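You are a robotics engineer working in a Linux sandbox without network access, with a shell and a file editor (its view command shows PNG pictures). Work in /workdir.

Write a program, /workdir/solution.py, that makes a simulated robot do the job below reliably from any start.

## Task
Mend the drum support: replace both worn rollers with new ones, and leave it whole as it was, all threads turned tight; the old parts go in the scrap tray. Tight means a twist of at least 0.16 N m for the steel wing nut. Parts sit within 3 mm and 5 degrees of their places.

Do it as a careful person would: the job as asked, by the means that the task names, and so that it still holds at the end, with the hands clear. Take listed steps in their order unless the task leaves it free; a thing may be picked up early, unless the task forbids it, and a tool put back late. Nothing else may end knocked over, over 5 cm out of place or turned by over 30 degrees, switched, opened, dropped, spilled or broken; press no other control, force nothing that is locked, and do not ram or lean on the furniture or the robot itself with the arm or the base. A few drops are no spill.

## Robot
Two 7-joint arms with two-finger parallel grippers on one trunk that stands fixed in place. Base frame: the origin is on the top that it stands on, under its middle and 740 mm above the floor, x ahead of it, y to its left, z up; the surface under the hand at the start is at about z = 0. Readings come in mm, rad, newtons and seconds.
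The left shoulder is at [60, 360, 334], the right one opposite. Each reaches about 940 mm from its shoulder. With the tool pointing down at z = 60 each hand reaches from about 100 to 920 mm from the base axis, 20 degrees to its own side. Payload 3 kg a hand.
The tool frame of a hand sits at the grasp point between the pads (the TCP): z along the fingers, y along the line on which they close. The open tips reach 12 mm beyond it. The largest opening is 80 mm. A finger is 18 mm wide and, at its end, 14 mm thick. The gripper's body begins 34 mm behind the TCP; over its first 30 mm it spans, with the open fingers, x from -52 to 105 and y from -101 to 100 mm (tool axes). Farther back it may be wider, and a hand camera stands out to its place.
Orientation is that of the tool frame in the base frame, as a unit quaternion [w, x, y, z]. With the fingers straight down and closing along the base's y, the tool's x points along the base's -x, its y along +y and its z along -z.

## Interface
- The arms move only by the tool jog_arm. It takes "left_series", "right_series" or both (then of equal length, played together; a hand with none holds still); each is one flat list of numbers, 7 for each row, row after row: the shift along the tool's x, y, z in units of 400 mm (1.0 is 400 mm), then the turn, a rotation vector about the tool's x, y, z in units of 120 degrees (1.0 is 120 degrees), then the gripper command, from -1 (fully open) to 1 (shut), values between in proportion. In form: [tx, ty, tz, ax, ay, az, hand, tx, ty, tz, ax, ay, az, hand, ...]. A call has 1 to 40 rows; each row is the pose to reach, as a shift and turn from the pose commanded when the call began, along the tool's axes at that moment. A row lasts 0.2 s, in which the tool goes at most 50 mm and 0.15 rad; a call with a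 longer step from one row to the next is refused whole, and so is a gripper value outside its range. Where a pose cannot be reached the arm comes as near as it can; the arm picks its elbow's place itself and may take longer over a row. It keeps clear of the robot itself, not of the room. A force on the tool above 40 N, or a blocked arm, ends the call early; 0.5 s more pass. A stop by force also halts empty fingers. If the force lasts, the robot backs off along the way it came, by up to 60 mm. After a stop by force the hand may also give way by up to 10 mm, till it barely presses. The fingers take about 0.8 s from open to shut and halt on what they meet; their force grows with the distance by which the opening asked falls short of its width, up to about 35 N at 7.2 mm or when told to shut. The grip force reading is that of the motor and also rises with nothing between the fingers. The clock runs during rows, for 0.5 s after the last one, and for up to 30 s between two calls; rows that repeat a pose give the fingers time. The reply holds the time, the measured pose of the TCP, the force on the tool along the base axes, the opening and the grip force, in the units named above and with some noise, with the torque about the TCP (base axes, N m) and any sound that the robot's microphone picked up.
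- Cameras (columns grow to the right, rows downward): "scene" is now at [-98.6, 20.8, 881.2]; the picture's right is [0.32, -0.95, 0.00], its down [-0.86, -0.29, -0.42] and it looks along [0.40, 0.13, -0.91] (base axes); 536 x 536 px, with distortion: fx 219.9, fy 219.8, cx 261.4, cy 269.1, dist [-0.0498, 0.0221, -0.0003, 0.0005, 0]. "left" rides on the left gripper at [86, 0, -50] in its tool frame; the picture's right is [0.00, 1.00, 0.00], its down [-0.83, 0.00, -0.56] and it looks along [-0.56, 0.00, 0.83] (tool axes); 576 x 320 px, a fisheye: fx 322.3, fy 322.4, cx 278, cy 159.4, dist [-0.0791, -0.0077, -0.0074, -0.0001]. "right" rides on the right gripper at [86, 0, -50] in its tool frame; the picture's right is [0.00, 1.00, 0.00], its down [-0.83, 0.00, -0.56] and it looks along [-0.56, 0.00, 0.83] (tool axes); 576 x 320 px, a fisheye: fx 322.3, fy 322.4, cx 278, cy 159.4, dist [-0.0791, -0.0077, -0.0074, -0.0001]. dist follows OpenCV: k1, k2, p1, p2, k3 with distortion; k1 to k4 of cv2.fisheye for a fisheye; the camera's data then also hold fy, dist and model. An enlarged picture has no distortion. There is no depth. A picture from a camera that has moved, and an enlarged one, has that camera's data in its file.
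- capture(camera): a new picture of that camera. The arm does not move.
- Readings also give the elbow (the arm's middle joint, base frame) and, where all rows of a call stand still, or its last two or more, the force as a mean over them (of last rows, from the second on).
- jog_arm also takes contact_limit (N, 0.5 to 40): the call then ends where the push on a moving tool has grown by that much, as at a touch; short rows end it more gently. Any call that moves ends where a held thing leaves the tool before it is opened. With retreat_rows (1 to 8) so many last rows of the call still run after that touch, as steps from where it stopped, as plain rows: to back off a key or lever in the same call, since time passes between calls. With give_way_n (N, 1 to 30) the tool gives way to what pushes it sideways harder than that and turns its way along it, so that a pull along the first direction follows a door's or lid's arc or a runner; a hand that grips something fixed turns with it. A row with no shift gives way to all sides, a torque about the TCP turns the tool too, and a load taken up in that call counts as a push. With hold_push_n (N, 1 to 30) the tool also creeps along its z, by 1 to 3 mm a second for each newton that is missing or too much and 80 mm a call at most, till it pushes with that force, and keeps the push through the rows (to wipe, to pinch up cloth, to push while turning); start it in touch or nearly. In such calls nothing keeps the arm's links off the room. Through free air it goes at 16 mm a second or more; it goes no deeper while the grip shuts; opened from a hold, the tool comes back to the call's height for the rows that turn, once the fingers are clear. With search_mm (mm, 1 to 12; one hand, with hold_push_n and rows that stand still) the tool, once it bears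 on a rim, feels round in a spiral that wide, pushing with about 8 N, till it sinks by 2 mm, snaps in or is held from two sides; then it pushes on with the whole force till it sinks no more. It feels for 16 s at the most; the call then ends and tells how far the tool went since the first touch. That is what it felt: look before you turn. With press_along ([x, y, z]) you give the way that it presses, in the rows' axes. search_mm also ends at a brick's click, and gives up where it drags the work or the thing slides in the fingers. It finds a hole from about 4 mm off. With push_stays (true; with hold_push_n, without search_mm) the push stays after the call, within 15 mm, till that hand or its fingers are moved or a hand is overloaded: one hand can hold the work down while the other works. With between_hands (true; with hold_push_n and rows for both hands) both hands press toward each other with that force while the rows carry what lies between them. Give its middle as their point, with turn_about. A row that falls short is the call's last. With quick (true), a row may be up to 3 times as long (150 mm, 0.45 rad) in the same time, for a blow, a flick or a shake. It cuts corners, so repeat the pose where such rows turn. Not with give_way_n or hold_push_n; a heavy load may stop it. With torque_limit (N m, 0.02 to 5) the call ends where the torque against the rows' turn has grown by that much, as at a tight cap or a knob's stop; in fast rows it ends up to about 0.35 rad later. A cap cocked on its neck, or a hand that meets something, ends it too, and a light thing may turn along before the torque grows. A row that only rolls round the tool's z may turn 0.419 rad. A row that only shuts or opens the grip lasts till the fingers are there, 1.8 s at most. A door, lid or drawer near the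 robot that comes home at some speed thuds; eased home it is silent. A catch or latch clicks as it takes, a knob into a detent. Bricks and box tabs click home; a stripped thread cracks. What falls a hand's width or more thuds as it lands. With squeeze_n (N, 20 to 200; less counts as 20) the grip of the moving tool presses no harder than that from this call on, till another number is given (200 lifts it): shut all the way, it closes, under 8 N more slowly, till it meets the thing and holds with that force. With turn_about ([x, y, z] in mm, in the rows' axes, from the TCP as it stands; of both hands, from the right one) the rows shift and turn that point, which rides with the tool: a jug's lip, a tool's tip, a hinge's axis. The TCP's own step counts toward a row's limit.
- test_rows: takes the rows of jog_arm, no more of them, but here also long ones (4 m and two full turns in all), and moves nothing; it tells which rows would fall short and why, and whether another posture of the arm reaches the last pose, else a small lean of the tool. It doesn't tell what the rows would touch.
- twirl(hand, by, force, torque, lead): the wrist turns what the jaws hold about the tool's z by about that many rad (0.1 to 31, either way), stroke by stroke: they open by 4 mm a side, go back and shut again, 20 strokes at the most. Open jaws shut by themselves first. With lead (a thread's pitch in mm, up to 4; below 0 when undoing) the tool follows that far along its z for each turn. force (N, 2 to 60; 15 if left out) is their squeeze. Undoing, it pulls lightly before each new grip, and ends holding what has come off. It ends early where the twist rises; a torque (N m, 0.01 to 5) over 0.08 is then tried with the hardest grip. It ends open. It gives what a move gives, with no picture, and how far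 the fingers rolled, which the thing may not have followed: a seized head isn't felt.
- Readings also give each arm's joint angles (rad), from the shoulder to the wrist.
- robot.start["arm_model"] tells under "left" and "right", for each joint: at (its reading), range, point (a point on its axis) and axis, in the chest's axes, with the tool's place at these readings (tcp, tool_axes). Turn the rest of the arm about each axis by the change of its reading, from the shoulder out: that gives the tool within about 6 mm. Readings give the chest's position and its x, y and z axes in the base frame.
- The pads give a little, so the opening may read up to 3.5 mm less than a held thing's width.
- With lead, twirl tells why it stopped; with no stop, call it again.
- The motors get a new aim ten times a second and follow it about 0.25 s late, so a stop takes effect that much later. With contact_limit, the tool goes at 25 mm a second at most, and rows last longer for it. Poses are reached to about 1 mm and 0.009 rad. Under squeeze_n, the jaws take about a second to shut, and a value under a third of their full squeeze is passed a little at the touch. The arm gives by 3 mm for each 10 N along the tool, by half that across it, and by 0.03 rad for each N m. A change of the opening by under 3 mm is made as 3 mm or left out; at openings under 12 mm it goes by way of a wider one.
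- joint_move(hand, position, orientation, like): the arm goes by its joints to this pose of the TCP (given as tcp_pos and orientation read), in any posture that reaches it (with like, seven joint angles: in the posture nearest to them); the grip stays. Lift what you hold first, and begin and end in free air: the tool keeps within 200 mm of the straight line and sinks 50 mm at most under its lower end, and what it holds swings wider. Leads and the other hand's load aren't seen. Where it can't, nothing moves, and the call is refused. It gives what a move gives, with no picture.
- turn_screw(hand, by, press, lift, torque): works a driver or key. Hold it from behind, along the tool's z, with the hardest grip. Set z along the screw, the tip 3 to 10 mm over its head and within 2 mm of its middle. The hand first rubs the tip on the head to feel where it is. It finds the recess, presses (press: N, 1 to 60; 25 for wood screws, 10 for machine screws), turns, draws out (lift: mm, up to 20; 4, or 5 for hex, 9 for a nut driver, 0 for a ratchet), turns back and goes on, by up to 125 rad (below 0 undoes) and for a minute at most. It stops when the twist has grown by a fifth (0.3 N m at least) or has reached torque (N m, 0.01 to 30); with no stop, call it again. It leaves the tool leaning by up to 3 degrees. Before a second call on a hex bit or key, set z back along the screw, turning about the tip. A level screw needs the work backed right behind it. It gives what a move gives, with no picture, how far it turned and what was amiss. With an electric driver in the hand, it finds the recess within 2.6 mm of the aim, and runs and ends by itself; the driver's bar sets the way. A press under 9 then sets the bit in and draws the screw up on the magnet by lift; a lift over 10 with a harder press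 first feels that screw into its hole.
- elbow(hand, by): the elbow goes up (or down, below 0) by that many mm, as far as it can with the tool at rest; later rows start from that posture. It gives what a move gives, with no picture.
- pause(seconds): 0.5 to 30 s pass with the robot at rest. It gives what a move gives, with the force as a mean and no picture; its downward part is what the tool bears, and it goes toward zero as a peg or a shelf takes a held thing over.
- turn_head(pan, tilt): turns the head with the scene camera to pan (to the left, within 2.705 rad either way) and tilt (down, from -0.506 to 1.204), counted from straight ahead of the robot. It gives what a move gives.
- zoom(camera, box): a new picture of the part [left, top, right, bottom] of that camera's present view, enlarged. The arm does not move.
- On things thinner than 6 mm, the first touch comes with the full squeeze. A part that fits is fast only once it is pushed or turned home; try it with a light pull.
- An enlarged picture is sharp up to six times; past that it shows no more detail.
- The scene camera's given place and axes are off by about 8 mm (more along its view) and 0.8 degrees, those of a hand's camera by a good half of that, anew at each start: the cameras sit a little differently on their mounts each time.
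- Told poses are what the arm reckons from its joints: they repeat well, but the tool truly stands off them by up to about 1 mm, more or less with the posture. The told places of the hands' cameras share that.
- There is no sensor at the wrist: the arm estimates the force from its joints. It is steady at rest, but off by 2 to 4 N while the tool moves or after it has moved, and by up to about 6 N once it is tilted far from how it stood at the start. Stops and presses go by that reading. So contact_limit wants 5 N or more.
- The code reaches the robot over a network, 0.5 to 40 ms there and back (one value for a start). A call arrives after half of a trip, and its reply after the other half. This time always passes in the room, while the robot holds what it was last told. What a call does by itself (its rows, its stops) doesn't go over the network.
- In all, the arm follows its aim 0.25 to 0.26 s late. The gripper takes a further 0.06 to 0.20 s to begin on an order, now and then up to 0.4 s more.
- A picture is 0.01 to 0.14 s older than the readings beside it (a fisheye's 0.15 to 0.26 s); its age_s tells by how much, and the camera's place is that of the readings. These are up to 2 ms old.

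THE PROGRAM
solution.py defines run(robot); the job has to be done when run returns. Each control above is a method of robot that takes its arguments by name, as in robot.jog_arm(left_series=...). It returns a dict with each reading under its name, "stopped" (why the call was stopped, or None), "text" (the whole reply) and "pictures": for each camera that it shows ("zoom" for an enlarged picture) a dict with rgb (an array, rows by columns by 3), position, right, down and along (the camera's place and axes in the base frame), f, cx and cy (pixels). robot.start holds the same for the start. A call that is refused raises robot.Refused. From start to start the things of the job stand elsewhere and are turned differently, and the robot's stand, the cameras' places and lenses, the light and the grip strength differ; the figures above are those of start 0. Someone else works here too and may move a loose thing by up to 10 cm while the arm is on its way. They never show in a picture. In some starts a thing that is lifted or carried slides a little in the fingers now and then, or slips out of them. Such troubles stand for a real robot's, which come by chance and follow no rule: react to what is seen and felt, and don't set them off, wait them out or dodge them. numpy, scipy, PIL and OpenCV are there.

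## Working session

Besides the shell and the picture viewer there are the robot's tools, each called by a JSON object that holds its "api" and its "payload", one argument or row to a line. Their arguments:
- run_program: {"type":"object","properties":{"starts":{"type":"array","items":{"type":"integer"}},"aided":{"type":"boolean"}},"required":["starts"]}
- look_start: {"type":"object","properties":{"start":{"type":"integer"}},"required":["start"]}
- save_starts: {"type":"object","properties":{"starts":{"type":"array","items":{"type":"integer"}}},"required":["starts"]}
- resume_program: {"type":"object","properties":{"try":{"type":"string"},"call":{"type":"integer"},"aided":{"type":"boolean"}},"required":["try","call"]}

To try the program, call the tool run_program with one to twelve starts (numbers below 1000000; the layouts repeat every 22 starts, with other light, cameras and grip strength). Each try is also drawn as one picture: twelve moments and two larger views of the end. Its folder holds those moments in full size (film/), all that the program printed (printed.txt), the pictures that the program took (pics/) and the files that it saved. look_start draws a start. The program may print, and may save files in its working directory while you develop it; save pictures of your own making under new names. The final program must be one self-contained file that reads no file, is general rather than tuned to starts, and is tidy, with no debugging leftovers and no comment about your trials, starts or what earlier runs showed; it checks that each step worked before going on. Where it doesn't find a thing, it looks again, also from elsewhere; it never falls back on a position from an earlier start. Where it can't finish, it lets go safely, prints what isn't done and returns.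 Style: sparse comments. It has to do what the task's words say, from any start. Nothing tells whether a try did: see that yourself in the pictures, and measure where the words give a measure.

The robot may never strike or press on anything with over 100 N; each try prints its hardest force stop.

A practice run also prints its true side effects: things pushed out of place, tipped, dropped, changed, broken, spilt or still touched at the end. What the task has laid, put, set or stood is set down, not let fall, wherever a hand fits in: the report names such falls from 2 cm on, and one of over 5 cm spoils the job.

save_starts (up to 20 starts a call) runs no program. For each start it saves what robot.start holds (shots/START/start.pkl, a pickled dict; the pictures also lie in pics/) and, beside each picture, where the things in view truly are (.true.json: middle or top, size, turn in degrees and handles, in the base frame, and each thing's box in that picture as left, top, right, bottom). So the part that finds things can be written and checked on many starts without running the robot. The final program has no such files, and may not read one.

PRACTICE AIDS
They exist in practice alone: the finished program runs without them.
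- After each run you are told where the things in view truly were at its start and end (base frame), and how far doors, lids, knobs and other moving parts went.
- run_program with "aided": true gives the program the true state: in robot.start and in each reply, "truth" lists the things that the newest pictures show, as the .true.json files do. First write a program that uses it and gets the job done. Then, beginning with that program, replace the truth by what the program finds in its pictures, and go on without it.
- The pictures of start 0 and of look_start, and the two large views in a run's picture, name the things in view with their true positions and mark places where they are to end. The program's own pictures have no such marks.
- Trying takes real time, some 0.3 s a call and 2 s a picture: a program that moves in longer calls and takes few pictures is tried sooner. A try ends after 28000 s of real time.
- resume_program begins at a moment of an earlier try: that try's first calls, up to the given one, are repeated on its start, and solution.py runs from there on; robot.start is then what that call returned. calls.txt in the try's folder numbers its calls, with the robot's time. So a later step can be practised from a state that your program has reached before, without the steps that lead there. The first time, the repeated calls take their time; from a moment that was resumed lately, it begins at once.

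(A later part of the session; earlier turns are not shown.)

View /workdir/runs/057_start14/film.png

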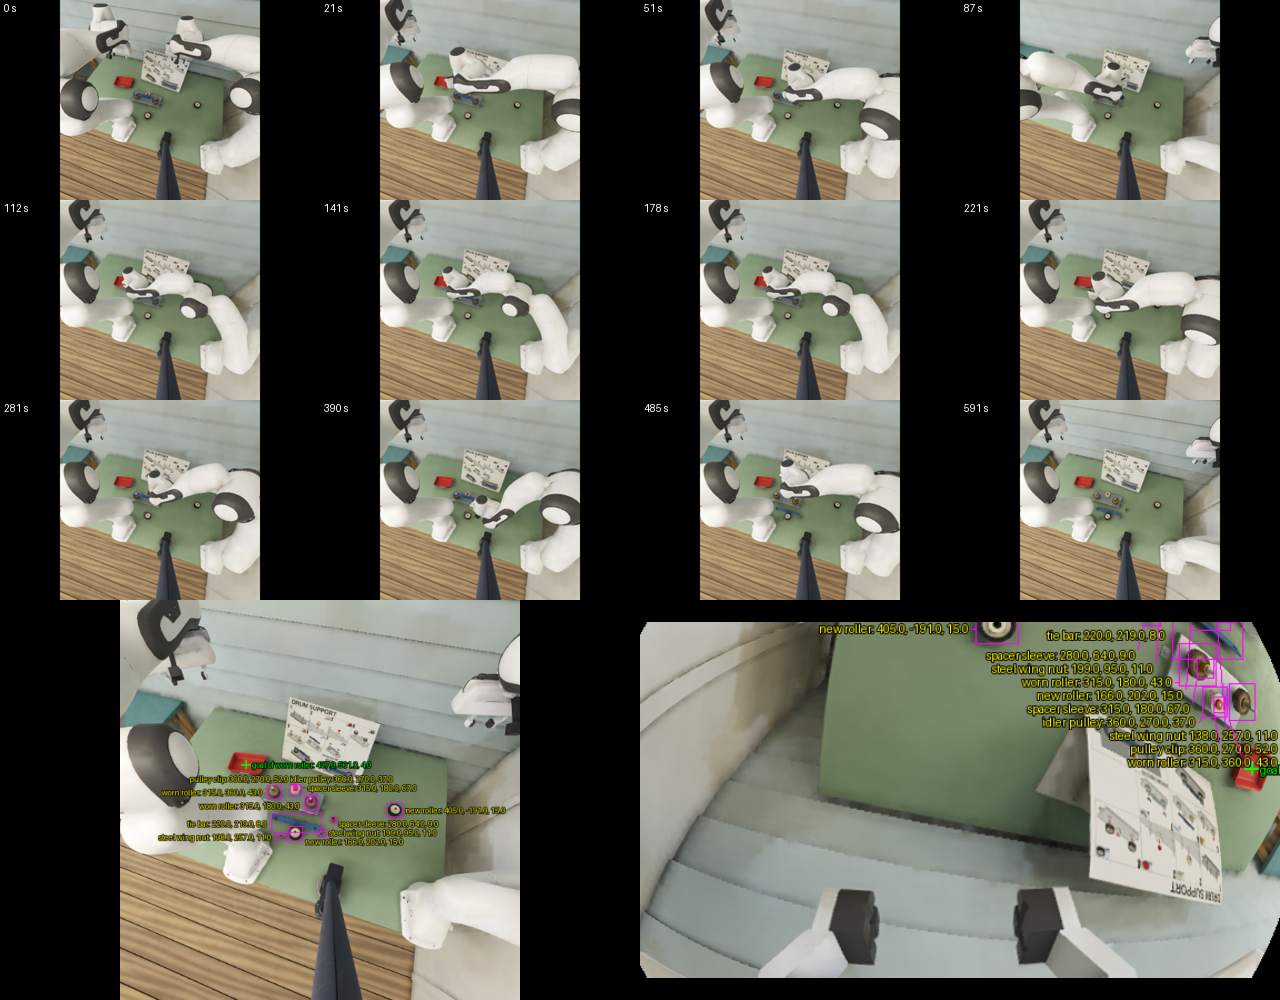

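```bash
cd /workdir; ls; wc -l src/*; cat build.sh
```

```text
__pycache__
build.sh
dev
dev_cam.py
mont.py
pics
runs
shots
solution.py
src
src_v1
src_v2
src_v3
src_v4
src_v5
start0
tools_layouts.py
   415 src/a_core.py
   218 src/b_arms.py
   293 src/b_plan.py
   373 src/c_eyes.py
   159 src/c_tint.py
   251 src/c_view.py
   424 src/d_hands.py
   191 src/e_job.py
  2324 total
#!/bin/bash
# build.sh [extra files...] : writes solution.py
cd /workdir; cat src/a_core.py src/b_arms.py src/b_plan.py src/c_view.py src/c_tint.py src/c_eyes.py src/d_hands.py src/e_job.py "$@" > solution.py; python -m py_compile solution.py && wc -l solution.py
```

```bash
cd /workdir; cat src/a_core.py src/b_arms.py
```

```text
"""Mend the drum support: swap its two worn rollers for new ones and put it together again.

Lengths are in mm and angles in rad, in the base frame. A hand's pose is (x, y, z, yaw, lean):
the hand camera looks along yaw, and with lean the hand's body tips that way.
"""
import copy
import math
from collections import namedtuple
from contextlib import suppress
from functools import partial
from itertools import product

import cv2
import numpy as np
from scipy.optimize import least_squares
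from scipy.spatial import ConvexHull
from scipy.spatial.transform import Rotation

PI = math.pi
UP = np.array([0.0, 0.0, 1.0])
HALF_SPAN = 90.0
PLATE_TOP = 18.0
STUD_TOP = 96.7
THREAD_PITCH = 1.5
CRUISE = 135.0
FLAT = PI / 8  # between a nut's wings and the flats of its hub
LEANS = (-0.35, 0.8)  # as far as the hand can lean just above the table


class Trouble(Exception):
    """The job cannot go on."""


class Setback(Trouble):
    """A step failed in a way that another attempt may mend."""


def wrap(angle, period=2 * PI):
    return (angle + period / 2) % period - period / 2


def unit(vectors):
    return vectors / (np.linalg.norm(vectors, axis=-1, keepdims=True) + 1e-12)


def heading(yaw):
    yaw = np.asarray(yaw, float)
    return np.stack([np.cos(yaw), np.sin(yaw), np.zeros_like(yaw)], -1)


def spin(yaw):
    return np.stack([heading(yaw), heading(np.asarray(yaw) + PI / 2), np.broadcast_to(UP, heading(yaw).shape)], -1)


def rotation(vector):
    return Rotation.from_rotvec(vector).as_matrix()


def tool_axes(pose):
    pose = np.asarray(pose, float)
    ahead, side = heading(pose[..., 3]), heading(pose[..., 3] + PI / 2)
    c, s = np.cos(pose[..., 4:5]), np.sin(pose[..., 4:5])
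    return np.stack([s * UP - c * ahead, side, -s * ahead - c * UP], -1)


def at_height(pose, z):
    pose = np.array(pose, float)
    pose[..., 2] = z
    return pose


def hover(pose):
    """Where the hand waits before it goes down to the pose."""
    z = np.asarray(pose)[..., 2]
    return at_height(pose, np.where(z < CRUISE, np.maximum(CRUISE, z + 38), z))


def flat_distance(a, b):
    return np.linalg.norm(np.asarray(a)[..., :2] - np.asarray(b)[..., :2], axis=-1)


def stride(a, b, step, turn):
    return max(np.linalg.norm(b[:3] - a[:3]) / step, np.linalg.norm(b[3:] - a[3:]) / turn)


def between(a, b, step, turn):
    count = max(1, math.ceil(stride(a, b, step, turn) - 1e-6))
    return a + (b - a) * np.linspace(0, 1, count + 1)[1:, None]


def grid(*axes):
    return np.stack(np.meshgrid(*axes, indexing="ij"), -1).reshape(-1, len(axes))


def span(limit, step):
    return np.arange(-(limit // step), limit // step + 1) * float(step)


# ---------------------------------------------------------------- solids, as distance functions

def prism(centre, z0, z1, half=(0.0, 0.0), yaw=0.0, radius=0.0):
    """An upright box, grown sideways by radius."""
    c, s = math.cos(yaw), math.sin(yaw)

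    def distance(points):
        x, y, z = points[..., 0] - centre[0], points[..., 1] - centre[1], points[..., 2]
        x, y = np.abs(c * x + s * y) - half[0], np.abs(c * y - s * x) - half[1]
        return corner(corner(x, y) - radius, np.maximum(z - z1, z0 - z))
    return distance


def corner(a, b):
    return np.sqrt(np.maximum(a, 0) ** 2 + np.maximum(b, 0) ** 2) + np.minimum(np.maximum(a, b), 0)


def tube(inner, outer, z0, z1):
    def distance(points):
        r, z = np.sqrt(points[..., 0] ** 2 + points[..., 1] ** 2), points[..., 2]
        return corner(np.maximum(inner - r, r - outer), np.maximum(z0 - z, z - z1))
    return distance


def rod(a, b, radius):
    a, b = np.array(a, float), np.array(b, float)

    def distance(points):
        t = np.clip((points - a) @ (b - a) / max((b - a) @ (b - a), 1e-9), 0, 1)
        return np.linalg.norm(points - a - t[..., None] * (b - a), axis=-1) - radius
    return distance


def union(*solids):
    return lambda points: np.min([solid(points) for solid in solids], 0)


def placed(solid, place, axes=np.eye(3)):
    place, axes = np.array(place, float), np.array(axes)
    return lambda points: solid((points - place) @ axes)


def clearance(solids, points, radii=0.0):
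    """The least gap between the solids and each set of points, up to 100 mm."""
    gap = np.full(points.shape[:-2], 100.0)
    if points.size:
        low, high = points.reshape(-1, 3).min(0), points.reshape(-1, 3).max(0)
        for solid in solids:
            if solid((low + high) / 2) < np.linalg.norm(high - low) / 2 + radii + 100:
                gap = np.minimum(gap, solid(points).min(-1) - radii)
    return gap


def unblocked(solid, points, eye, steps):
    return solid(points[..., None, :] + unit(eye - points)[..., None, :] * steps[:, None]).min(-1) > -0.25


def shell(x, y, z, step):
    """Points on the surface of a box."""
    axes = [np.linspace(lo, hi, math.ceil((hi - lo) / step) + 1) for lo, hi in (x, y, z)]
    points = grid(*axes)
    return points[((points == points.min(0)) | (points == points.max(0))).any(1)]


# The boxes of the hand's body and camera in the tool's frame, each with how coarsely it may be sampled.
HAND_BOXES = [((-19, 19), (-101, 101), (-50, -34), 1), ((-26, 26), (-102, 102), (-95, -65), 2.5),
              ((-36, 36), (-105, 105), (-160, -95), 2.5), ((-52, -26), (-17, 17), (-90, -44), 1),
              ((74, 110), (-14, 14), (-88, -46), 1.5), ((30, 74), (-14, 14), (-90, -74), 2)]
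HAND_BODY = union(*(prism((sum(x) / 2, 0), *z, (np.ptp(x) / 2, y[1])) for x, y, z, _ in HAND_BOXES))


def hand_points(opening, step):
    """Points on the hand, in the tool's frame, for one opening or for each of several."""
    finger = np.vstack([shell((-9, 9), (0, 14), (-8, 12), step * 0.7),
                        shell((-10, 10), (9, 20), (-18, -18), step),
                        shell((-10, 10), (13, 27), (-34, -28), step)])
    body = [shell(x, y, z, step * coarse) for x, y, z, coarse in HAND_BOXES]
    points = np.vstack([finger, finger * (1, -1, 1), *body])
    travel = np.zeros_like(points)
    travel[:2 * len(finger), 1] = np.repeat([0.5, -0.5], len(finger))
    return points + np.multiply.outer(opening, travel)


def jaw_points(opening):
    """Points in the space that the jaws close on, in the same way."""
    points = grid([-8, 8], np.linspace(-0.5, 0.5, 17), [0, 11])
    return points * (1, 0, 1) + np.multiply.outer(opening, points * (0, 1, 0))


def hand_solid(opening):
    """What of the hand stands in its own camera's way."""
    h = opening / 2
    side = union(prism((0, h + 8), -9, 12.5, (9.5, 8)), prism((0, h + 17), -36, -9, (11, 12)),
                 prism((0, 0), -70, -33, (20, 102)))
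    return lambda points: side(np.where((False, True, False), np.abs(points), points))


def trunk_solids():
    solids = [prism((0, 0), 0, 55, radius=50), prism((20, 0), 45, 98, (52, 30)),
              prism((-70, 0), 0, 200, (65, 40)), rod((-15, 0, 90), (-100, 0, 850), 34)]
    for y in (-360, 360):
        solids += [prism((30, y), 0, 30, (105, 100)), prism((60, y), 0, 400, radius=75)]
    return solids


# ---------------------------------------------------------------- shapes

class Shape:
    """A thing in its own frame: its solid, and the edges that it shows, as points with tangents."""

    def __init__(self, solid, lines, walls=(), step=2.0):
        """lines are chains of corners; walls are upright cylinders, each (radius, z0, z1)."""
        self.solid, self.lines, self.walls = solid, lines, walls
        points, tangents = [], []
        for line in lines:
            sides = np.diff(line, axis=0)
            run = np.concatenate([[0], np.linalg.norm(sides, axis=1).cumsum()])
            count = max(1, round(run[-1] / step))
            marks = (np.arange(count) + 0.5) * run[-1] / count
            side = np.searchsorted(run, marks) - 1
            tangents.append(unit(sides)[side])
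            points.append(line[side] + tangents[-1] * (marks - run[side])[:, None])
        self.points = np.vstack(points)
        self.flanks = np.array([(radius, z, side) for radius, z0, z1 in walls for side in (-1, 1)
                                for z in np.arange(z0 + step / 2, z1, step)]).reshape(-1, 3)
        self.tangents = np.vstack([*tangents, np.tile(UP, (len(self.flanks), 1))])
        self.middle = UP * (self.points[:, 2].min() + self.points[:, 2].max()) / 2
        self.radius = np.linalg.norm(self.points - self.middle, axis=1).max()
        self.steps = np.geomspace(1, 1.5 * np.ptp(self.points[:, 2]) + 5, 12 + int(self.radius / 6))

    def core(self):
        """Points inside the outer half of the solid."""
        points = np.random.default_rng(0).uniform(self.points.min(0), self.points.max(0), (1500, 3))
        points = points[self.solid(points) < -1]
        return points[np.argsort(-np.hypot(points[:, 0], points[:, 1]))[:len(points) // 2]][::3]

    def edges(self, eyes):
        """For each place of the eye: the edge points, and which of them the shape itself does not hide."""
        radius, z, side = self.flanks.T
        away = np.maximum(np.hypot(eyes[:, :1], eyes[:, 1:2]), 1e-6)
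        angles = np.arctan2(eyes[:, 1:2], eyes[:, :1]) + side * np.arccos(np.minimum(radius / away, 1))
        points = np.concatenate([np.tile(self.points, (len(eyes), 1, 1)),
                                 heading(angles) * radius[:, None] + UP * z[:, None]], 1)
        return points, unblocked(self.solid, points, eyes[:, None], self.steps)


def rings(radii, heights):
    return [heading(np.linspace(0, 2 * PI, 61)) * radius + UP * z for radius in radii for z in heights]


def rectangles(x, y, heights, rounding=0.01):
    angles = (np.arange(4)[:, None] + np.linspace(0.001, 0.999, 5)).ravel()[np.r_[:20, 0]] * PI / 2
    line = heading(angles) * rounding + np.sign(heading(angles)) * (x - rounding, y - rounding, 0)
    return [line + UP * z for z in heights]


def nut_shape():
    profile = np.array([(9, 3.2), (14.8, 5.5), (20.5, 11), (21.4, 19), (18.4, 22),
                        (13.2, 21.1), (9.6, 11.1), (7.3, 4.4), (9, 3.2)])
    outward = unit(np.diff(profile, axis=0)[:, ::-1] * (1, -1))

    def wings(points):
        flat = np.stack([np.abs(points[..., 0]), points[..., 2]], -1)
        return corner((flat @ outward.T - (profile[1:] * outward).sum(1)).max(-1), np.abs(points[..., 1]) - 1.9)
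    faces = [np.insert(profile * (x, 1), 1, y, 1) for x in (-1, 1) for y in (-1.9, 1.9)]
    return Shape(union(tube(5.3, 11, 0, 10.3), wings), rings((5.3, 11), (0, 10.3)) + faces, [(11, 0, 10.3)])


def bar_shape():
    holes = [ring + (x, 0, 0) for ring in rings([7], (0, 5)) for x in (-HALF_SPAN, HALF_SPAN)]
    rib = [np.array([(-38.5, y, 5), (-38.5, y, 20), (38.5, y, 20), (38.5, y, 5)]) for y in (-3, 3)]
    solid = union(prism((0, 0), 0, 5, (112, 14)), prism((0, 0), 0, 20, (38.5, 3)))
    return Shape(solid, rectangles(112, 14, (0, 5)) + rectangles(38.5, 3, [5]) + holes + rib, step=3)


def roller_shape():
    solid = union(tube(21.4, 29, 5, 25), tube(6.7, 29, 9, 21), tube(6.7, 13, 0, 30))
    return Shape(solid, rings((21.4, 29), (5, 25)) + rings((6.7, 13), (0, 30)), [(29, 5, 25)], step=3)


def sleeve_shape():
    return Shape(tube(6.6, 10.5, 0, 18), rings((6.6, 10.5), (0, 18)), [(10.5, 0, 18)], step=1.5)


# grip: height of the TCP over the part's foot; seat: height of that foot on the support.
Kind = namedtuple("Kind", "name shape tint reach height grip width opening lean seat round")
NUT = Kind("wing nut", nut_shape(), "steel", 22.0, 22.0, 14.5, 19.7, 48.0, 0.0, 81.0, False)
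BAR = Kind("tie bar", bar_shape(), "blue", 113.0, 20.0, 19.0, 5.8, 24.0, 0.0, 76.0, False)
SLEEVE = Kind("sleeve", sleeve_shape(), "brass", 10.5, 18.0, 15.0, 20.3, 42.0, 0.0, 58.0, True)
WORN = Kind("worn roller", roller_shape(), "brown", 29.0, 30.0, 23.0, 57.4, 74.0, math.radians(38), 28.0, True)
NEW = WORN._replace(name="new roller", tint="black")


def upright(kind):
    return kind._replace(lean=0.0) if kind.lean else kind


def stack_shape():
    """One end of the whole support, about its post, with x pointing outward."""
    layers = [(kind.shape, UP * kind.seat - (HALF_SPAN * (kind is BAR), 0, 0)) for kind in (WORN, SLEEVE, BAR, NUT)]
    lines = [line + place for shape, place in layers for line in shape.lines] + rings([4], [STUD_TOP])
    walls = [(radius, z0 + place[2], z1 + place[2]) for shape, place in layers for radius, z0, z1 in shape.walls]
    solid = union(tube(-9, 5, 0, STUD_TOP), *(placed(shape.solid, place) for shape, place in layers))
    stack = Shape(solid, lines, walls, step=3)
    near = np.concatenate([stack.points[:, 0] > -50, np.ones(len(stack.flanks), bool)])
    stack.points, stack.tangents, stack.radius = stack.points[near[:len(stack.points)]], stack.tangents[near], 62.0
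    return stack


# ---------------------------------------------------------------- things

class Part:
    def __init__(self, kind, place, yaw=0.0, post=None):
        """place is the middle of its foot; post is where it sits on the support, if it does."""
        self.kind, self.post = kind, post
        self.lost = self.done = self.hemmed_in = False
        self.stand(place, yaw)

    def stand(self, place, yaw):
        self.place, self.axes = np.array(place, float), spin(yaw)

    def lay(self, place, axes):
        """Take that pose, or the one that looks the same and is nearer to upright and to the old yaw."""
        if self.kind.round and axes[2, 2] < 0:
            place, axes = place + axes[:, 2] * self.kind.height, axes * (1, -1, -1)
        if axes[:, 0] @ self.axes[:, 0] < 0:
            axes = axes * (-1, -1, 1)
        self.place, self.axes = np.array(place, float), axes

    @property
    def yaw(self):
        return math.atan2(self.axes[1, 0], self.axes[0, 0])

    @property
    def standing(self):
        return self.axes[2, 2] > math.cos(0.04 if self.kind is BAR else 0.12)

    @property
    def crest(self):
        """The direction that a lean of the hand can turn upright; the bar can only be levelled along its length."""
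        return unit(UP - self.axes[:, 0] * self.axes[2, 0]) if self.kind is BAR else self.axes[:, 2]

    @property
    def centre(self):
        return self.place + self.axes @ self.kind.shape.middle

    def solid(self):
        return placed(self.kind.shape.solid, self.place, self.axes)

    def points(self):
        return self.place + self.kind.shape.points @ self.axes.T


class Support:
    def __init__(self, centre, yaw):
        """The idler pulley lies to the left of yaw."""
        self.centre, self.yaw = np.array([centre[0], centre[1], 0.0]), yaw

    def post(self, index):
        """Posts are 0 and 1; 0.5 is the middle between them."""
        return self.centre + heading(self.yaw) * HALF_SPAN * (2 * index - 1)

    def tips(self):
        """Points on the axes of the posts, which are thin enough to pass between the points of the hand."""
        return np.array([self.post(i) + UP * (STUD_TOP - depth) for i in (0, 1) for depth in (4, 14, 24, 34)])

    def solids(self, posts=True):
        side = heading(self.yaw + PI / 2)
        return [prism(self.centre + 17 * side, 0, PLATE_TOP, (130, 55), self.yaw),
                prism(self.centre + 17 * side, 0, 7, (152, 12), self.yaw),
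                prism(self.centre + 45 * side, 26, 48, radius=22), prism(self.centre + 45 * side, 0, 59, radius=11),
                *(prism(self.post(i), 0, STUD_TOP, radius=5) for i in (0, 1) if posts)]


class Tray:
    FLOOR, RIM = 4.0, 35.0
    SHAPE = Shape(prism((0, 0), 0, 1), rectangles(88, 58, [RIM], 14) + rectangles(82.5, 52.5, [RIM], 9), step=4)

    def __init__(self, centre, yaw):
        self.centre, self.yaw = np.array([centre[0], centre[1], 0.0]), yaw

    def solid(self):
        outer = prism(self.centre, 0, self.RIM, (76, 46), self.yaw, 12)
        inner = prism(self.centre, -99, 999, (72, 42), self.yaw, 6)
        return lambda points: np.maximum(outer(points), -inner(points))

    def holds(self, place):
        return bool((np.abs((place - self.centre) @ spin(self.yaw)) < (70, 40, self.RIM)).all())


class Leaflet:
    WIDTH, DEPTH, HEIGHT, SLOPE = 420.0, 193.0, 265.0, math.radians(28)

    def __init__(self, foot, yaw):
        """foot is the middle of the sheet's lower edge; the sheet leans back to the left of yaw."""
        self.foot, self.yaw = np.array([foot[0], foot[1], 0.0]), yaw

    def points(self):
        sheet = on_sheet(np.linspace(-215, 215, 12), np.linspace(0, 300, 8))
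        return self.foot + np.vstack([sheet, grid([-210, 210], [self.DEPTH], [0])]) @ spin(self.yaw).T

    def solid(self, beside=()):
        """With a margin for doubt, which gives way to the parts that lie within it or cannot be had otherwise."""
        back = heading(self.yaw + PI / 2)
        box = prism(self.foot + back * self.DEPTH / 2, 0, self.HEIGHT, (self.WIDTH / 2, self.DEPTH / 2), self.yaw)
        front = UP * math.sin(self.SLOPE) - back * math.cos(self.SLOPE)

        def bare(points):
            return np.maximum(box(points), (points - self.foot) @ front)
        doubt = -3 if any(part.hemmed_in for part in beside) else 10
        margin = max(-6, min([doubt, *(bare(part.points()).min() for part in beside)]))
        return lambda points: bare(points) - margin


def on_sheet(across, up):
    """Points of the leaflet's sheet, in the leaflet's frame."""
    return grid(across, up) @ [(1, 0, 0), (0, math.sin(Leaflet.SLOPE), math.cos(Leaflet.SLOPE))]


# ---------------------------------------------------------------- arms

class Chain:
    """Kinematics of one arm, for many poses at once."""

    def __init__(self, model, chest):
        self.rest, self.limits = np.array(model["at"]), np.array(model["range"])
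        self.pivots = np.array(model["point"]) + chest
        self.axes = np.array(model["axis"]) / np.linalg.norm(model["axis"], axis=1)[:, None]
        self.tcp, self.tool = np.array(model["tcp"]) + chest, np.array(model["tool_axes"]).T
        self.shoulder = self.pivots[0]
        self.senses = np.sign(self.axes[[0, 6], 2])

    def forward(self, joints):
        turn, shift = np.tile(np.eye(3), (len(joints), 1, 1)), np.zeros((len(joints), 3))
        pivots, axes = [], []
        for i, (pivot, axis) in enumerate(zip(self.pivots, self.axes)):
            pivots.append(turn @ pivot + shift)
            axes.append(turn @ axis)
            k = np.cross(np.eye(3), axis)
            angle = (joints[:, i] - self.rest[i])[:, None, None]
            turn = turn @ (np.eye(3) + np.sin(angle) * k + (1 - np.cos(angle)) * (k @ k))
            shift = pivots[-1] - turn @ pivot
        return turn @ self.tcp + shift, turn @ self.tool, np.stack(pivots, 1), np.stack(axes, 1)

    def azimuth(self, points):
        return np.arctan2(points[..., 1] - self.shoulder[1], points[..., 0] - self.shoulder[0])

    def yaw_of(self, joints):
        return joints[[0, 6]] @ self.senses

    def joints_for(self, poses):
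        """Joint angles with the elbow upright, and which of the poses they do reach."""
        goal, axes = poses[:, :3], tool_axes(poses)
        azimuth = self.azimuth(goal - 200 * axes[..., 2])
        joints = np.tile([0.0, 0.3, 0.0, 2.2, 0.0, 0.6, 0.0], (len(poses), 1))
        joints[:, 0], joints[:, 6] = azimuth * self.senses[0], (poses[:, 3] - azimuth) * self.senses[1]
        free = [0, 1, 3, 4, 5, 6]
        for _ in range(14):
            tcp, tool, pivots, hinges = self.forward(joints)
            twist = np.cross(tool.swapaxes(1, 2), axes.swapaxes(1, 2)).sum(1) / 2
            error = np.hstack([(goal - tcp) / 300, twist])
            reached = np.abs(error).max(1) < 0.003
            if reached.all():
                break
            jacobian = np.concatenate([np.cross(hinges, tcp[:, None] - pivots) / 300, hinges], 2)[:, free]
            step = np.linalg.solve(jacobian @ jacobian.swapaxes(1, 2) + 1e-3 * np.eye(6), jacobian @ error[..., None])
            joints[:, free] += step[..., 0] / np.maximum(1, np.abs(step).max(1) / 0.5)
        return joints, reached

    def solve(self, poses):
        """For each pose, the room left in the tightest joint and the middles of balls that cover the links."""
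        joints, reached = self.joints_for(poses)
        room = np.minimum(joints - self.limits[:, 0], self.limits[:, 1] - joints)
        room[:, 3] = np.minimum(2 * room[:, 3], joints[:, 3] - 0.85)
        return np.where(reached, room.min(1), -1.0), self.balls(joints)

    def balls(self, joints):
        tcp, tool, pivots, hinges = self.forward(joints)
        forearm = pivots[:, 3, None] + (pivots[:, 4] - pivots[:, 3])[:, None] * np.linspace(0, 1, 7)[:, None]
        across = 68 * hinges[:, 5, None]
        neck = tcp[:, None] - tool[:, None, :, 2] * np.array([150, 195, 235])[:, None]
        return np.concatenate([forearm, forearm[:, 4:] + across, forearm[:, 4:] - across, neck], 1)


class Arm:
    def __init__(self, robot, name):
        self.robot, self.name = robot, name
        self.chain = Chain(robot.start["arm_model"][name], np.array(robot.start["chest position"]))
        self.load, self.load_place, self.load_axes = None, np.zeros(3), np.eye(3)
        self.support, self.parked = None, False  # the support is where this arm's own camera found it
        self.read(robot.start)
        self.resync()
        self.opening = self.width

    def read(self, reply):
        w, x, y, z = reply[self.name + "_orientation"]
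        self.tcp = np.array(reply[self.name + "_tcp_pos"], float)
        self.axes = Rotation.from_quat([x, y, z, w]).as_matrix()
        self.joints = np.array(reply[self.name + "_joint angles"], float)
        self.width = reply[self.name + "_gripper_width"]
        self.stopped = reply.get("stopped")

    def resync(self):
        """Take the measured pose for the commanded one, as the robot does after a stop."""
        near = self.chain.yaw_of(self.joints)
        yaw = near + wrap(math.atan2(self.axes[1, 1], self.axes[0, 1]) - PI / 2 - near)
        self.pose = np.array([*self.tcp, yaw, math.asin(self.axes[2, 0])])
        self.aim, self.aim_axes = self.tcp.copy(), self.axes.copy()

    @property
    def tilt(self):
        """A sideways tilt, which only a stop can leave and no pose expresses."""
        return abs(self.aim_axes[2, 1])

    def trim(self):
        """In free air, draw the reckoned command toward the readings."""
        error, twist = self.tcp - self.aim, Rotation.from_matrix(self.axes @ self.aim_axes.T).as_rotvec()
        if np.linalg.norm(error) > 1.8 or np.linalg.norm(twist) > 0.025:
            return self.resync()
        self.aim, self.aim_axes = self.aim + 0.3 * error, rotation(0.25 * twist) @ self.aim_axes

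    def series(self, poses, openings):
        shifts = (poses[:, :3] - self.aim) @ self.aim_axes / 400
        turns = Rotation.from_matrix(self.aim_axes.T @ tool_axes(poses)).as_rotvec()
        for before, turn in zip(turns, turns[1:]):
            if np.linalg.norm(turn - before) > PI:
                turn *= 1 - 2 * PI / np.linalg.norm(turn)
        grips = np.clip(1 - np.broadcast_to(openings, len(poses)) / 40, -1, 1)
        rows = np.column_stack([shifts, turns / (2 * PI / 3), grips])
        lead = np.linspace(rows[0] * (np.arange(7) == 6), rows[0], 2 + int(self.tilt / 0.04))[1:-1]
        return {self.name + "_series": np.vstack([lead, rows]).ravel().tolist()}

    def play(self, poses, openings, **options):
        """One jog through the poses. True if it ran to its end."""
        poses = np.array(poses, float)
        self.opening = float(np.ravel(openings)[-1])
        try:
            reply = self.robot.jog_arm(**self.series(poses, openings), **options)
        except self.robot.Refused as refusal:
            self.resync()
            raise Setback(f"the {self.name} arm refused a move: {refusal}") from None
        self.read(reply)
        if "out of reach" in reply["text"]:
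            self.resync()
            raise Setback(f"the {self.name} arm fell short of a pose")
        if self.stopped and "on the row's line" in self.stopped:
            way = poses[-1, :3] - self.aim
            self.aim = self.aim + way * ((self.tcp - self.aim) @ way) / max(way @ way, 1e-9)
            self.pose = np.array([*self.aim, *poses[-1, 3:]])
            self.aim_axes = tool_axes(self.pose)
        elif self.stopped or "hold_push_n" in options:
            self.resync()
        else:
            self.pose, self.aim, self.aim_axes = poses[-1], poses[-1, :3].copy(), tool_axes(poses[-1])
        if self.load and self.opening == 0 and self.width < 2.5:
            part, self.load = self.load, None
            part.place, part.post, part.lost = self.tcp * (1, 1, 0), None, True
            raise Setback(f"the {part.kind.name} slipped out of the {self.name} hand")
        if self.load and "left the tool" in (self.stopped or ""):
            raise Setback(f"the {self.load.kind.name} is slipping out of the {self.name} hand")
        return not self.stopped

    def move(self, *goals, opening=None, step=35.0, turn=0.12, rest=0, **options):
        """Go through the goals on straight lines. True if nothing stopped the hand."""
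        stops = [self.pose, *(np.array(goal, float) for goal in goals)]
        if self.tilt > 0.025 and not self.play([self.pose], self.opening):
            return False
        rows = np.vstack([between(a, b, step, turn) for a, b in zip(stops, stops[1:])] + [stops[-1]] * rest)
        while len(rows):
            wide = np.linalg.norm(rows[:40, 3:] - self.pose[3:], axis=1) > 3.0
            count = wide.argmax() if wide.any() else len(wide)
            if not self.play(rows[:count], self.opening if opening is None else opening, **options):
                return False
            rows = rows[count:]
        return True

    def cruise(self, goals, opening):
        """Go through the goals in free air, leg by leg, since the elbow drifts sideways on a long way."""
        stops = [self.pose, *goals]
        for leg in np.vstack([between(a, b, 350, 2.2) for a, b in zip(stops, stops[1:])]):
            if not self.move(leg, opening=opening, rest=2):
                raise Setback(f"the {self.name} arm was stopped on its way: {self.stopped}")
            self.raise_elbow()
        self.trim()

    def grip(self, opening):
        self.move(self.pose, opening=opening)

    def attach(self, part):
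        self.load = part
        self.load_place, self.load_axes = (part.place - self.aim) @ self.aim_axes, self.aim_axes.T @ part.axes

    def carried(self, pose):
        """The place and axes of the load with the hand at that pose."""
        axes = tool_axes(pose)
        return pose[:3] + axes @ self.load_place, axes @ self.load_axes

    def load_points(self):
        """In the tool's frame."""
        return self.load_place + self.load.kind.shape.points @ self.load_axes.T

    def feel_down(self, z, step=2.0, limit=5.0):
        """Lower the hand to z. True if it touched something on the way."""
        return not self.move(at_height(self.pose, z), step=step, contact_limit=limit)

    def in_reach(self, goals):
        stops = [self.pose, *goals]
        rows = np.vstack([between(a, b, 150, 1.0) for a, b in zip(stops, stops[1:])])[:40]
        try:
            text = self.robot.test_rows(**self.series(rows, self.opening))["text"]
        except self.robot.Refused:
            return True
        return "fall short" not in text

    def raise_elbow(self):
        if abs(self.joints[2]) > 0.3:
            try:
                self.read(self.robot.elbow(hand=self.name, by=200))
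            except self.robot.Refused:
                return
            self.trim()

    def straighten(self):
        """Keep the pose, but take the posture with the elbow upright and the shoulder facing the hand."""
        x, y, z, w = Rotation.from_matrix(self.axes).as_quat().tolist()
        like = self.chain.joints_for(self.pose[None])[0][0].tolist()
        with suppress(self.robot.Refused):
            self.read(self.robot.joint_move(hand=self.name, position=self.tcp.tolist(), orientation=[w, x, y, z],
                                            like=like))
            self.resync()

    def solids(self):
        tcp, tool, pivots, _ = (value[0] for value in self.chain.forward(self.joints[None]))
        return [rod(pivots[0], pivots[0], 135), rod(pivots[0], pivots[3], 80), rod(pivots[3], pivots[4], 70),
                rod(tcp - 200 * tool[:, 2], tcp - 70 * tool[:, 2], 110)]
```

```bash
cd /workdir; cat src/b_plan.py
```

```text
# ---------------------------------------------------------------- planning

class OutOfReach(Setback):
    """This arm has no clear way to the pose."""


class Room:
    """What is known of the table, and the ways for the arms among the things on it."""

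    def __init__(self, arms):
        self.arms = arms
        self.support = self.tray = self.leaflet = None
        self.parts, self.trunk = [], trunk_solids()
        self.ground = np.zeros((0, 4))  # x, y, bare radius, distance from the table's edge
        self.snags = {arm: [] for arm in arms}  # poses that the hand did not get to
        self.random = np.random.default_rng(0)

    def other(self, arm):
        return self.arms[1 - self.arms.index(arm)]

    def off_shoulders(self, points):
        return np.min([flat_distance(points, arm.chain.shoulder) for arm in self.arms], 0)

    def mounted(self):
        return [part for part in self.parts if part.post is not None]

    def resting(self, ignore=()):
        """The parts that are at a known place."""
        loads = [arm.load for arm in self.arms]
        return [part for part in self.parts if not (part.lost or part in ignore or part in loads)]

    def solids(self, ignore=(), posts=True):
        solids = self.support.solids(posts) + [thing.solid() for thing in (*self.resting(ignore), self.tray) if thing]
        return solids + [self.leaflet.solid(self.resting())] if self.leaflet else solids

    def move_tray(self, tray):
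        for part in self.parts:
            if self.tray.holds(part.centre):
                part.place = tray.centre + spin(wrap(tray.yaw - self.tray.yaw, PI)) @ (part.place - self.tray.centre)
        self.tray = tray

    def walls(self):
        """Walls may stand close behind any edge of the table, except right next to the arms."""
        open_space = np.vstack([self.ground[:, :3], *(arm.chain.shoulder + ring(180, 0) for arm in self.arms)])
        edges = ConvexHull(open_space[:, :2]).equations
        return lambda points: 50 - (points[..., :2] @ edges[:, :2].T + edges[:, 2]).max(-1)

    def check(self, arm, poses, body, solids):
        """For each pose: the joint room, and the gaps to the solids, to the walls and behind the elbow."""
        room, balls = arm.chain.solve(poses)
        gaps = np.full((len(poses), 3), -99.0)
        live = room > 0
        if live.any():
            tcp, axes, balls = poses[live, None, :3], tool_axes(poses[live]), balls[live]
            points = tcp + (body[live] if body.ndim == 3 else body) @ axes.swapaxes(1, 2)
            tips = (self.support.tips() - tcp) @ axes
            gaps[live, 0] = np.min([clearance(solids + self.trunk, points), clearance([HAND_BODY], tips, 5),
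                                    clearance(solids, balls, 68), clearance(self.trunk, balls, 15)], 0)
            gaps[live, 1] = clearance([self.walls()], points)
            gaps[live, 2] = 175 + ((balls[:, 0] - arm.chain.shoulder) * heading(arm.chain.azimuth(balls[:, 6]))).sum(1)
        return room, gaps

    def rank(self, arm, poses, opening, ignore=(), bonus=0.0, need=1.5):
        """The poses that the hand can come down to, best first. Their rows may have further columns."""
        solids = self.solids(ignore)
        room, gaps = self.check(arm, poses, hand_points(opening, 9), solids)
        gap = gaps.min(1)
        for snag in self.snags[arm]:
            near = (np.abs(poses[:, :5] - snag) < (10, 10, 10, 0.35, 0.2)).all(1)
            gap[near] = np.minimum(gap[near], 5) - 2
        score = np.broadcast_to(bonus, len(poses)) - 1.5 * np.abs(poses[:, 3] - arm.pose[3])
        keep = (room > 0.06) & (gap > need)
        poses, room, gap, score = poses[keep], room[keep], gap[keep], score[keep]
        if not len(poses):
            return poses
        room_above, gaps = self.check(arm, hover(poses), hand_points(np.max(opening), 25), solids)
        room, gap_above = np.minimum(room, room_above), gaps.min(1)
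        score = score + 3 * np.minimum(gap, 8) + 0.5 * np.minimum(gap, 30) + 0.3 * np.minimum(gap_above, 40)
        order = np.argsort(-score - 40 * np.minimum(room, 0.4))
        return poses[order][((room > 0.06) & (gap_above > 8))[order]]

    def jaws_clear(self, poses, opening, ignore):
        """In which of the poses the jaws would close on nothing but the ignored parts and the posts."""
        points = poses[:, None, :3] + jaw_points(opening) @ tool_axes(poses).swapaxes(1, 2)
        return clearance(self.solids(ignore, posts=False), points) > -1

    def way_clear(self, arm, body, stops, ignore=(), need=-2.0):
        """Whether points that ride with the tool get through the stops, and the hand can go up from the last one.

        An overlap that the points start with does not count.
        """
        poses = np.vstack([stops[0], *(between(a, b, 6, 0.1) for a, b in zip(stops, stops[1:]))])
        points = poses[:, None, :3] + body @ tool_axes(poses).swapaxes(1, 2)
        gaps = np.array([clearance([solid], points) for solid in self.solids(ignore)])
        if (gaps[:, 1:] - np.minimum(gaps[:, :1], 0)).min() <= need:
            return False
        return arm.chain.solve(np.array([*stops[1:], hover(stops[-1])]))[0].min() > 0.05

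    def rise(self, arm):
        """Take the hand up from among the things, after a side step if the arm cannot go straight up."""
        if arm.pose[2] >= CRUISE - 3:
            return
        start, body = arm.pose, hand_points(arm.opening, 12)
        if not arm.in_reach([hover(start)]):
            for via in start + side_steps(20, 40, 60, 90):
                if self.way_clear(arm, body, [start, via, hover(via)]) and arm.in_reach([via, hover(via)]):
                    arm.move(via, step=5, contact_limit=10)
                    break
        arm.move(hover(arm.pose), step=10)

    def routes(self, arm, goal):
        """Clear ways from where the hand is to the goal, short ones first."""
        body = hand_points(arm.opening, 30)
        if arm.load:
            body = np.vstack([body, arm.load_points()])
        start, ends, partner = arm.pose, np.array([arm.pose, goal]), union(*self.other(arm).solids())
        # The robot itself keeps the arms apart, so a way need only be about as far from the other as its ends are.
        slack = max(0, 45 - self.check(arm, ends, body, [partner])[1][:, 0].min())
        check = partial(self.check, arm, body=body, solids=[*self.solids(), lambda points: partner(points) + slack])
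        room, end_gaps = check(ends)
        end_gaps[room <= 0] = 10, -100, -100

        def clear(*goals):
            stops = [start, *goals]
            poses = np.vstack([between(a, b, 25, 0.2) for a, b in zip(stops, stops[1:])])
            rooms, gaps = check(poses)
            from_ends = np.linalg.norm(poses[:, None, :3] - ends[:, :3], axis=2, keepdims=True)
            need = (end_gaps - 3 + from_ends * (0.1, 0.2, 0.2)).min(1)
            tight = ~((rooms > 0.02) & (gaps > np.minimum(need, 25)).all(1))
            return not tight[0 if room[0] > 0.02 else min(3, len(poses) - 1):].any()

        if clear(goal):
            yield [goal]
        for spread in (0.5, 1.0, 2.0):
            vias = start + (goal - start) * self.random.random((150, 5))
            vias += self.random.normal(size=(150, 5)) * (110, 110, 70, 0.3, 0) * spread
            vias[:, 2] = np.clip(vias[:, 2], min(start[2], goal[2]), 560)
            rooms, gaps = check(vias)
            vias = vias[(rooms > 0.15) & (gaps.min(1) > 35)]
            for via in sorted(vias, key=lambda via: stride(start, via, 1, 0.01) + stride(via, goal, 1, 0.01))[:25]:
                if clear(via, goal):
                    yield [via, goal]
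        for z in (330, 420):
            high = [at_height(start, max(z, start[2])), at_height(goal, max(z, goal[2])), goal]
            if clear(*high):
                yield high

    def travel(self, arm, poses, opening=None):
        """Bring the hand over the first of the poses that the robot can reach, and return that pose."""
        self.rise(arm)
        arm.raise_elbow()
        if abs(arm.joints[2]) > 1.9 and len(poses):
            with suppress(OutOfReach):
                self.unwind(arm)
        return self.reach(arm, poses, opening)

    def reach(self, arm, poses, opening=None):
        tried = []
        for pose in poses:
            if len(tried) == 8:
                break
            if any(stride(pose, other, 15, 0.3) < 1 for other in tried):
                continue
            tried.append(pose)
            for _, goals in zip(range(2), self.routes(arm, hover(pose))):
                if arm.in_reach([*goals, pose]):
                    arm.parked = False
                    arm.cruise(goals, opening)
                    return np.array(pose)
        raise OutOfReach(f"the {arm.name} arm finds no way to its next place")

    def perches(self, arm, distance, z):
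        """Poses at that distance from the shoulder and that height, and how far each is from the table's edge."""
        spots = self.ground[np.abs(flat_distance(self.ground, arm.chain.shoulder) - distance) < 25]
        poses = np.column_stack([spots[:, :2], np.full(len(spots), z), arm.chain.azimuth(spots), np.zeros(len(spots))])
        return poses, spots[:, 3]

    def unwind(self, arm):
        """Turn back a shoulder that has wound round, high up and where the upper arm stands upright."""
        poses, inside = self.perches(arm, 550, 400)
        self.reach(arm, poses[np.argsort(flat_distance(poses, arm.pose) - 4 * np.minimum(inside, 280))])
        arm.straighten()

    def park(self, arm):
        """Lift the hand out of the other's way and out of the head's sight."""
        if arm.parked:
            return
        poses, inside = self.perches(arm, 385, 500)
        partner = self.other(arm).chain.shoulder
        apart = np.minimum(flat_distance(poses, self.support.centre), flat_distance(poses, partner))
        order = np.argsort(-apart - 6 * np.minimum(inside, 170) + 900 * np.maximum(np.abs(poses[:, 3]) - 1, 0))
        self.travel(arm, poses[order])
        arm.parked = True

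    def engage(self, arm):
        self.park(self.other(arm))

    def bare_spots(self, outline, arms):
        """Places on the table that these arms reach and where the outline has room, best first."""
        ground = self.ground
        spots = ground[(ground[:, 2] > 30) & (ground[:, 3] > 90) & (self.off_shoulders(ground) > 260)]
        strain = {arm: np.abs(flat_distance(spots, arm.chain.shoulder) - 550) - 175 for arm in self.arms}
        worst = np.max([strain[arm] for arm in arms], 0)
        shared = np.max(list(strain.values()), 0)[worst < 80] < 0
        places, worst = spots[worst < 80, :3] * (1, 1, 0), worst[worst < 80]
        outlines = places[:, None] + outline
        space = clearance(self.solids() + self.trunk, outlines)
        if self.leaflet:
            space = np.minimum(space, clearance([self.leaflet.solid()], outlines) - 40)
        away = flat_distance(places, self.support.centre)
        score = 5 * np.minimum(space, 60) - away - 80 * shared - 6 * np.maximum(worst, 0)
        chosen = []
        for i in np.argsort(-score):
            if space[i] > 18 and len(chosen) < 50 and all(flat_distance(places[i], place) > 30 for place in chosen):
                under = ground[flat_distance(outlines[i, :, None], ground).argmin(1)]
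                if under[:, 2].min() > 0 and under[:, 3].min() > 45:
                    chosen.append(places[i])
        return chosen


def side_steps(*lengths, count=8):
    """Level shifts of a pose, all round."""
    return np.pad(np.vstack([ring(length, 0, count) for length in lengths]), ((0, 0), (0, 2)))


def stances(place, kind, yaws=None):
    """Poses of the hand in which it holds a standing part of that kind with its foot at place."""
    yaws = np.arange(-5.0, 5.0, PI / 24) if yaws is None else np.array(yaws, float)
    points = place + UP * kind.grip + heading(yaws) * 3 * kind.lean
    return np.column_stack([points, yaws, np.full(len(yaws), kind.lean)])


def footing(pose, kind):
    """The place that a stance belongs to."""
    return pose[:3] - UP * kind.grip - heading(pose[3]) * 3 * pose[4]


def outlooks(point, height, ahead, leeway):
    """Poses in which the hand's camera sees the point, best from so far ahead; and how far each is off that."""
    yaw, back, side = grid(np.arange(-5.0, 5.0, PI / 8), np.arange(0, leeway, 25), span(leeway, 30)).T
    places = at_height(point, height) - heading(yaw) * (ahead + back)[:, None] - heading(yaw + PI / 2) * side[:, None]
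    return np.column_stack([places, yaw, 0 * yaw]), np.hypot(back, side)


def turns_of(yaws, period):
    """The yaws that equal one of those but for the period."""
    yaws = np.add.outer(wrap(np.array(yaws), period), period * np.arange(-3, 4)).ravel()
    return yaws[np.abs(yaws) < 5.2]


def righting(part, yaw, lean):
    """The lean that brings a held part nearest to upright, and the tilt that is then left."""
    turn = np.arctan2(-heading(yaw) @ part.crest, part.crest[2])
    if part.kind.round:
        turn = min(turn, turn - np.sign(turn) * PI, key=lambda turn: abs(lean + turn - np.clip(lean + turn, *LEANS)))
    elif part.kind is NUT and abs(turn) > 1.85:
        turn -= np.sign(turn) * PI / 2  # too far for one go: first onto the side of its hub
    end = np.clip(lean + turn, *LEANS)
    return end, abs(lean + turn - end)


def rough_grips(part):
    """Ways to take a part however it lies: rows of pose, opening and merit."""
    kind, axis, points = part.kind, part.crest, part.points()
    if kind is BAR:
        anchors = grid([0, -25, 25], [0], [15 if part.axes[2, 2] > 0.3 else 8])
        yaws = np.array([part.yaw])
    else:
        anchors = grid([0], [0], [6, 15] if kind is NUT else [kind.height / 2, kind.height - 2.5][:1 + part.standing])
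        yaws = (part.yaw + FLAT if part.standing else math.atan2(axis[1], axis[0])) + np.arange(12) * PI / 12
    sweep = grid([-7, 0, 7], span(44, 1), [-4, 2, 9])
    solid, floor, rows = part.solid(), max(points[:, 2].min(), 0), []
    for yaw, lean in grid(wrap(np.concatenate([yaws, yaws + PI])), [LEANS[0], 0, 0.3, 0.6, LEANS[1]]):
        axes = tool_axes([0, 0, 0, yaw, lean])
        side = axes[:, 1]
        skew = abs(axis @ side)
        merit = -40 * righting(part, yaw, lean)[1] - 150 * min(skew, 0.3) - 200 * skew * (1 - skew) - 4 * abs(lean)
        if kind is NUT:
            merit -= 20 * max(abs(math.sin(2 * math.acos(min(abs(part.axes[:, 0] @ side), 1)))) - 0.7, 0)
        for anchor, depth, aside in product(anchors, (4, 8), [0] if kind is BAR else [0, -5, 5]):
            tcp = part.place + part.axes @ anchor - depth * axes[:, 2] + aside * heading(yaw)
            tcp[2] = max(tcp[2], floor + 2 + 12 * math.cos(lean) + 9 * abs(math.sin(lean)))
            inside = sweep[solid(tcp + sweep @ axes.T) < 0.3, 1]
            if len(inside) > 8:
                width = np.ptp(inside) + 1
                short = 0 if kind is BAR else np.ptp(points @ side) - width
                middle = tcp + side * (inside.min() + inside.max()) / 2
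                worth = merit - 2 * min(short, 8) - 2 * depth - 3 * abs(aside) - 0.1 * abs(anchor[0]) - 0.5 * anchor[2]
                rows += [(*middle, each, lean, min(width + spare, 80), worth)
                         for spare in (18, 8) for each in turns_of([yaw], 2 * PI)]
    return np.array(rows).reshape(-1, 7)
```

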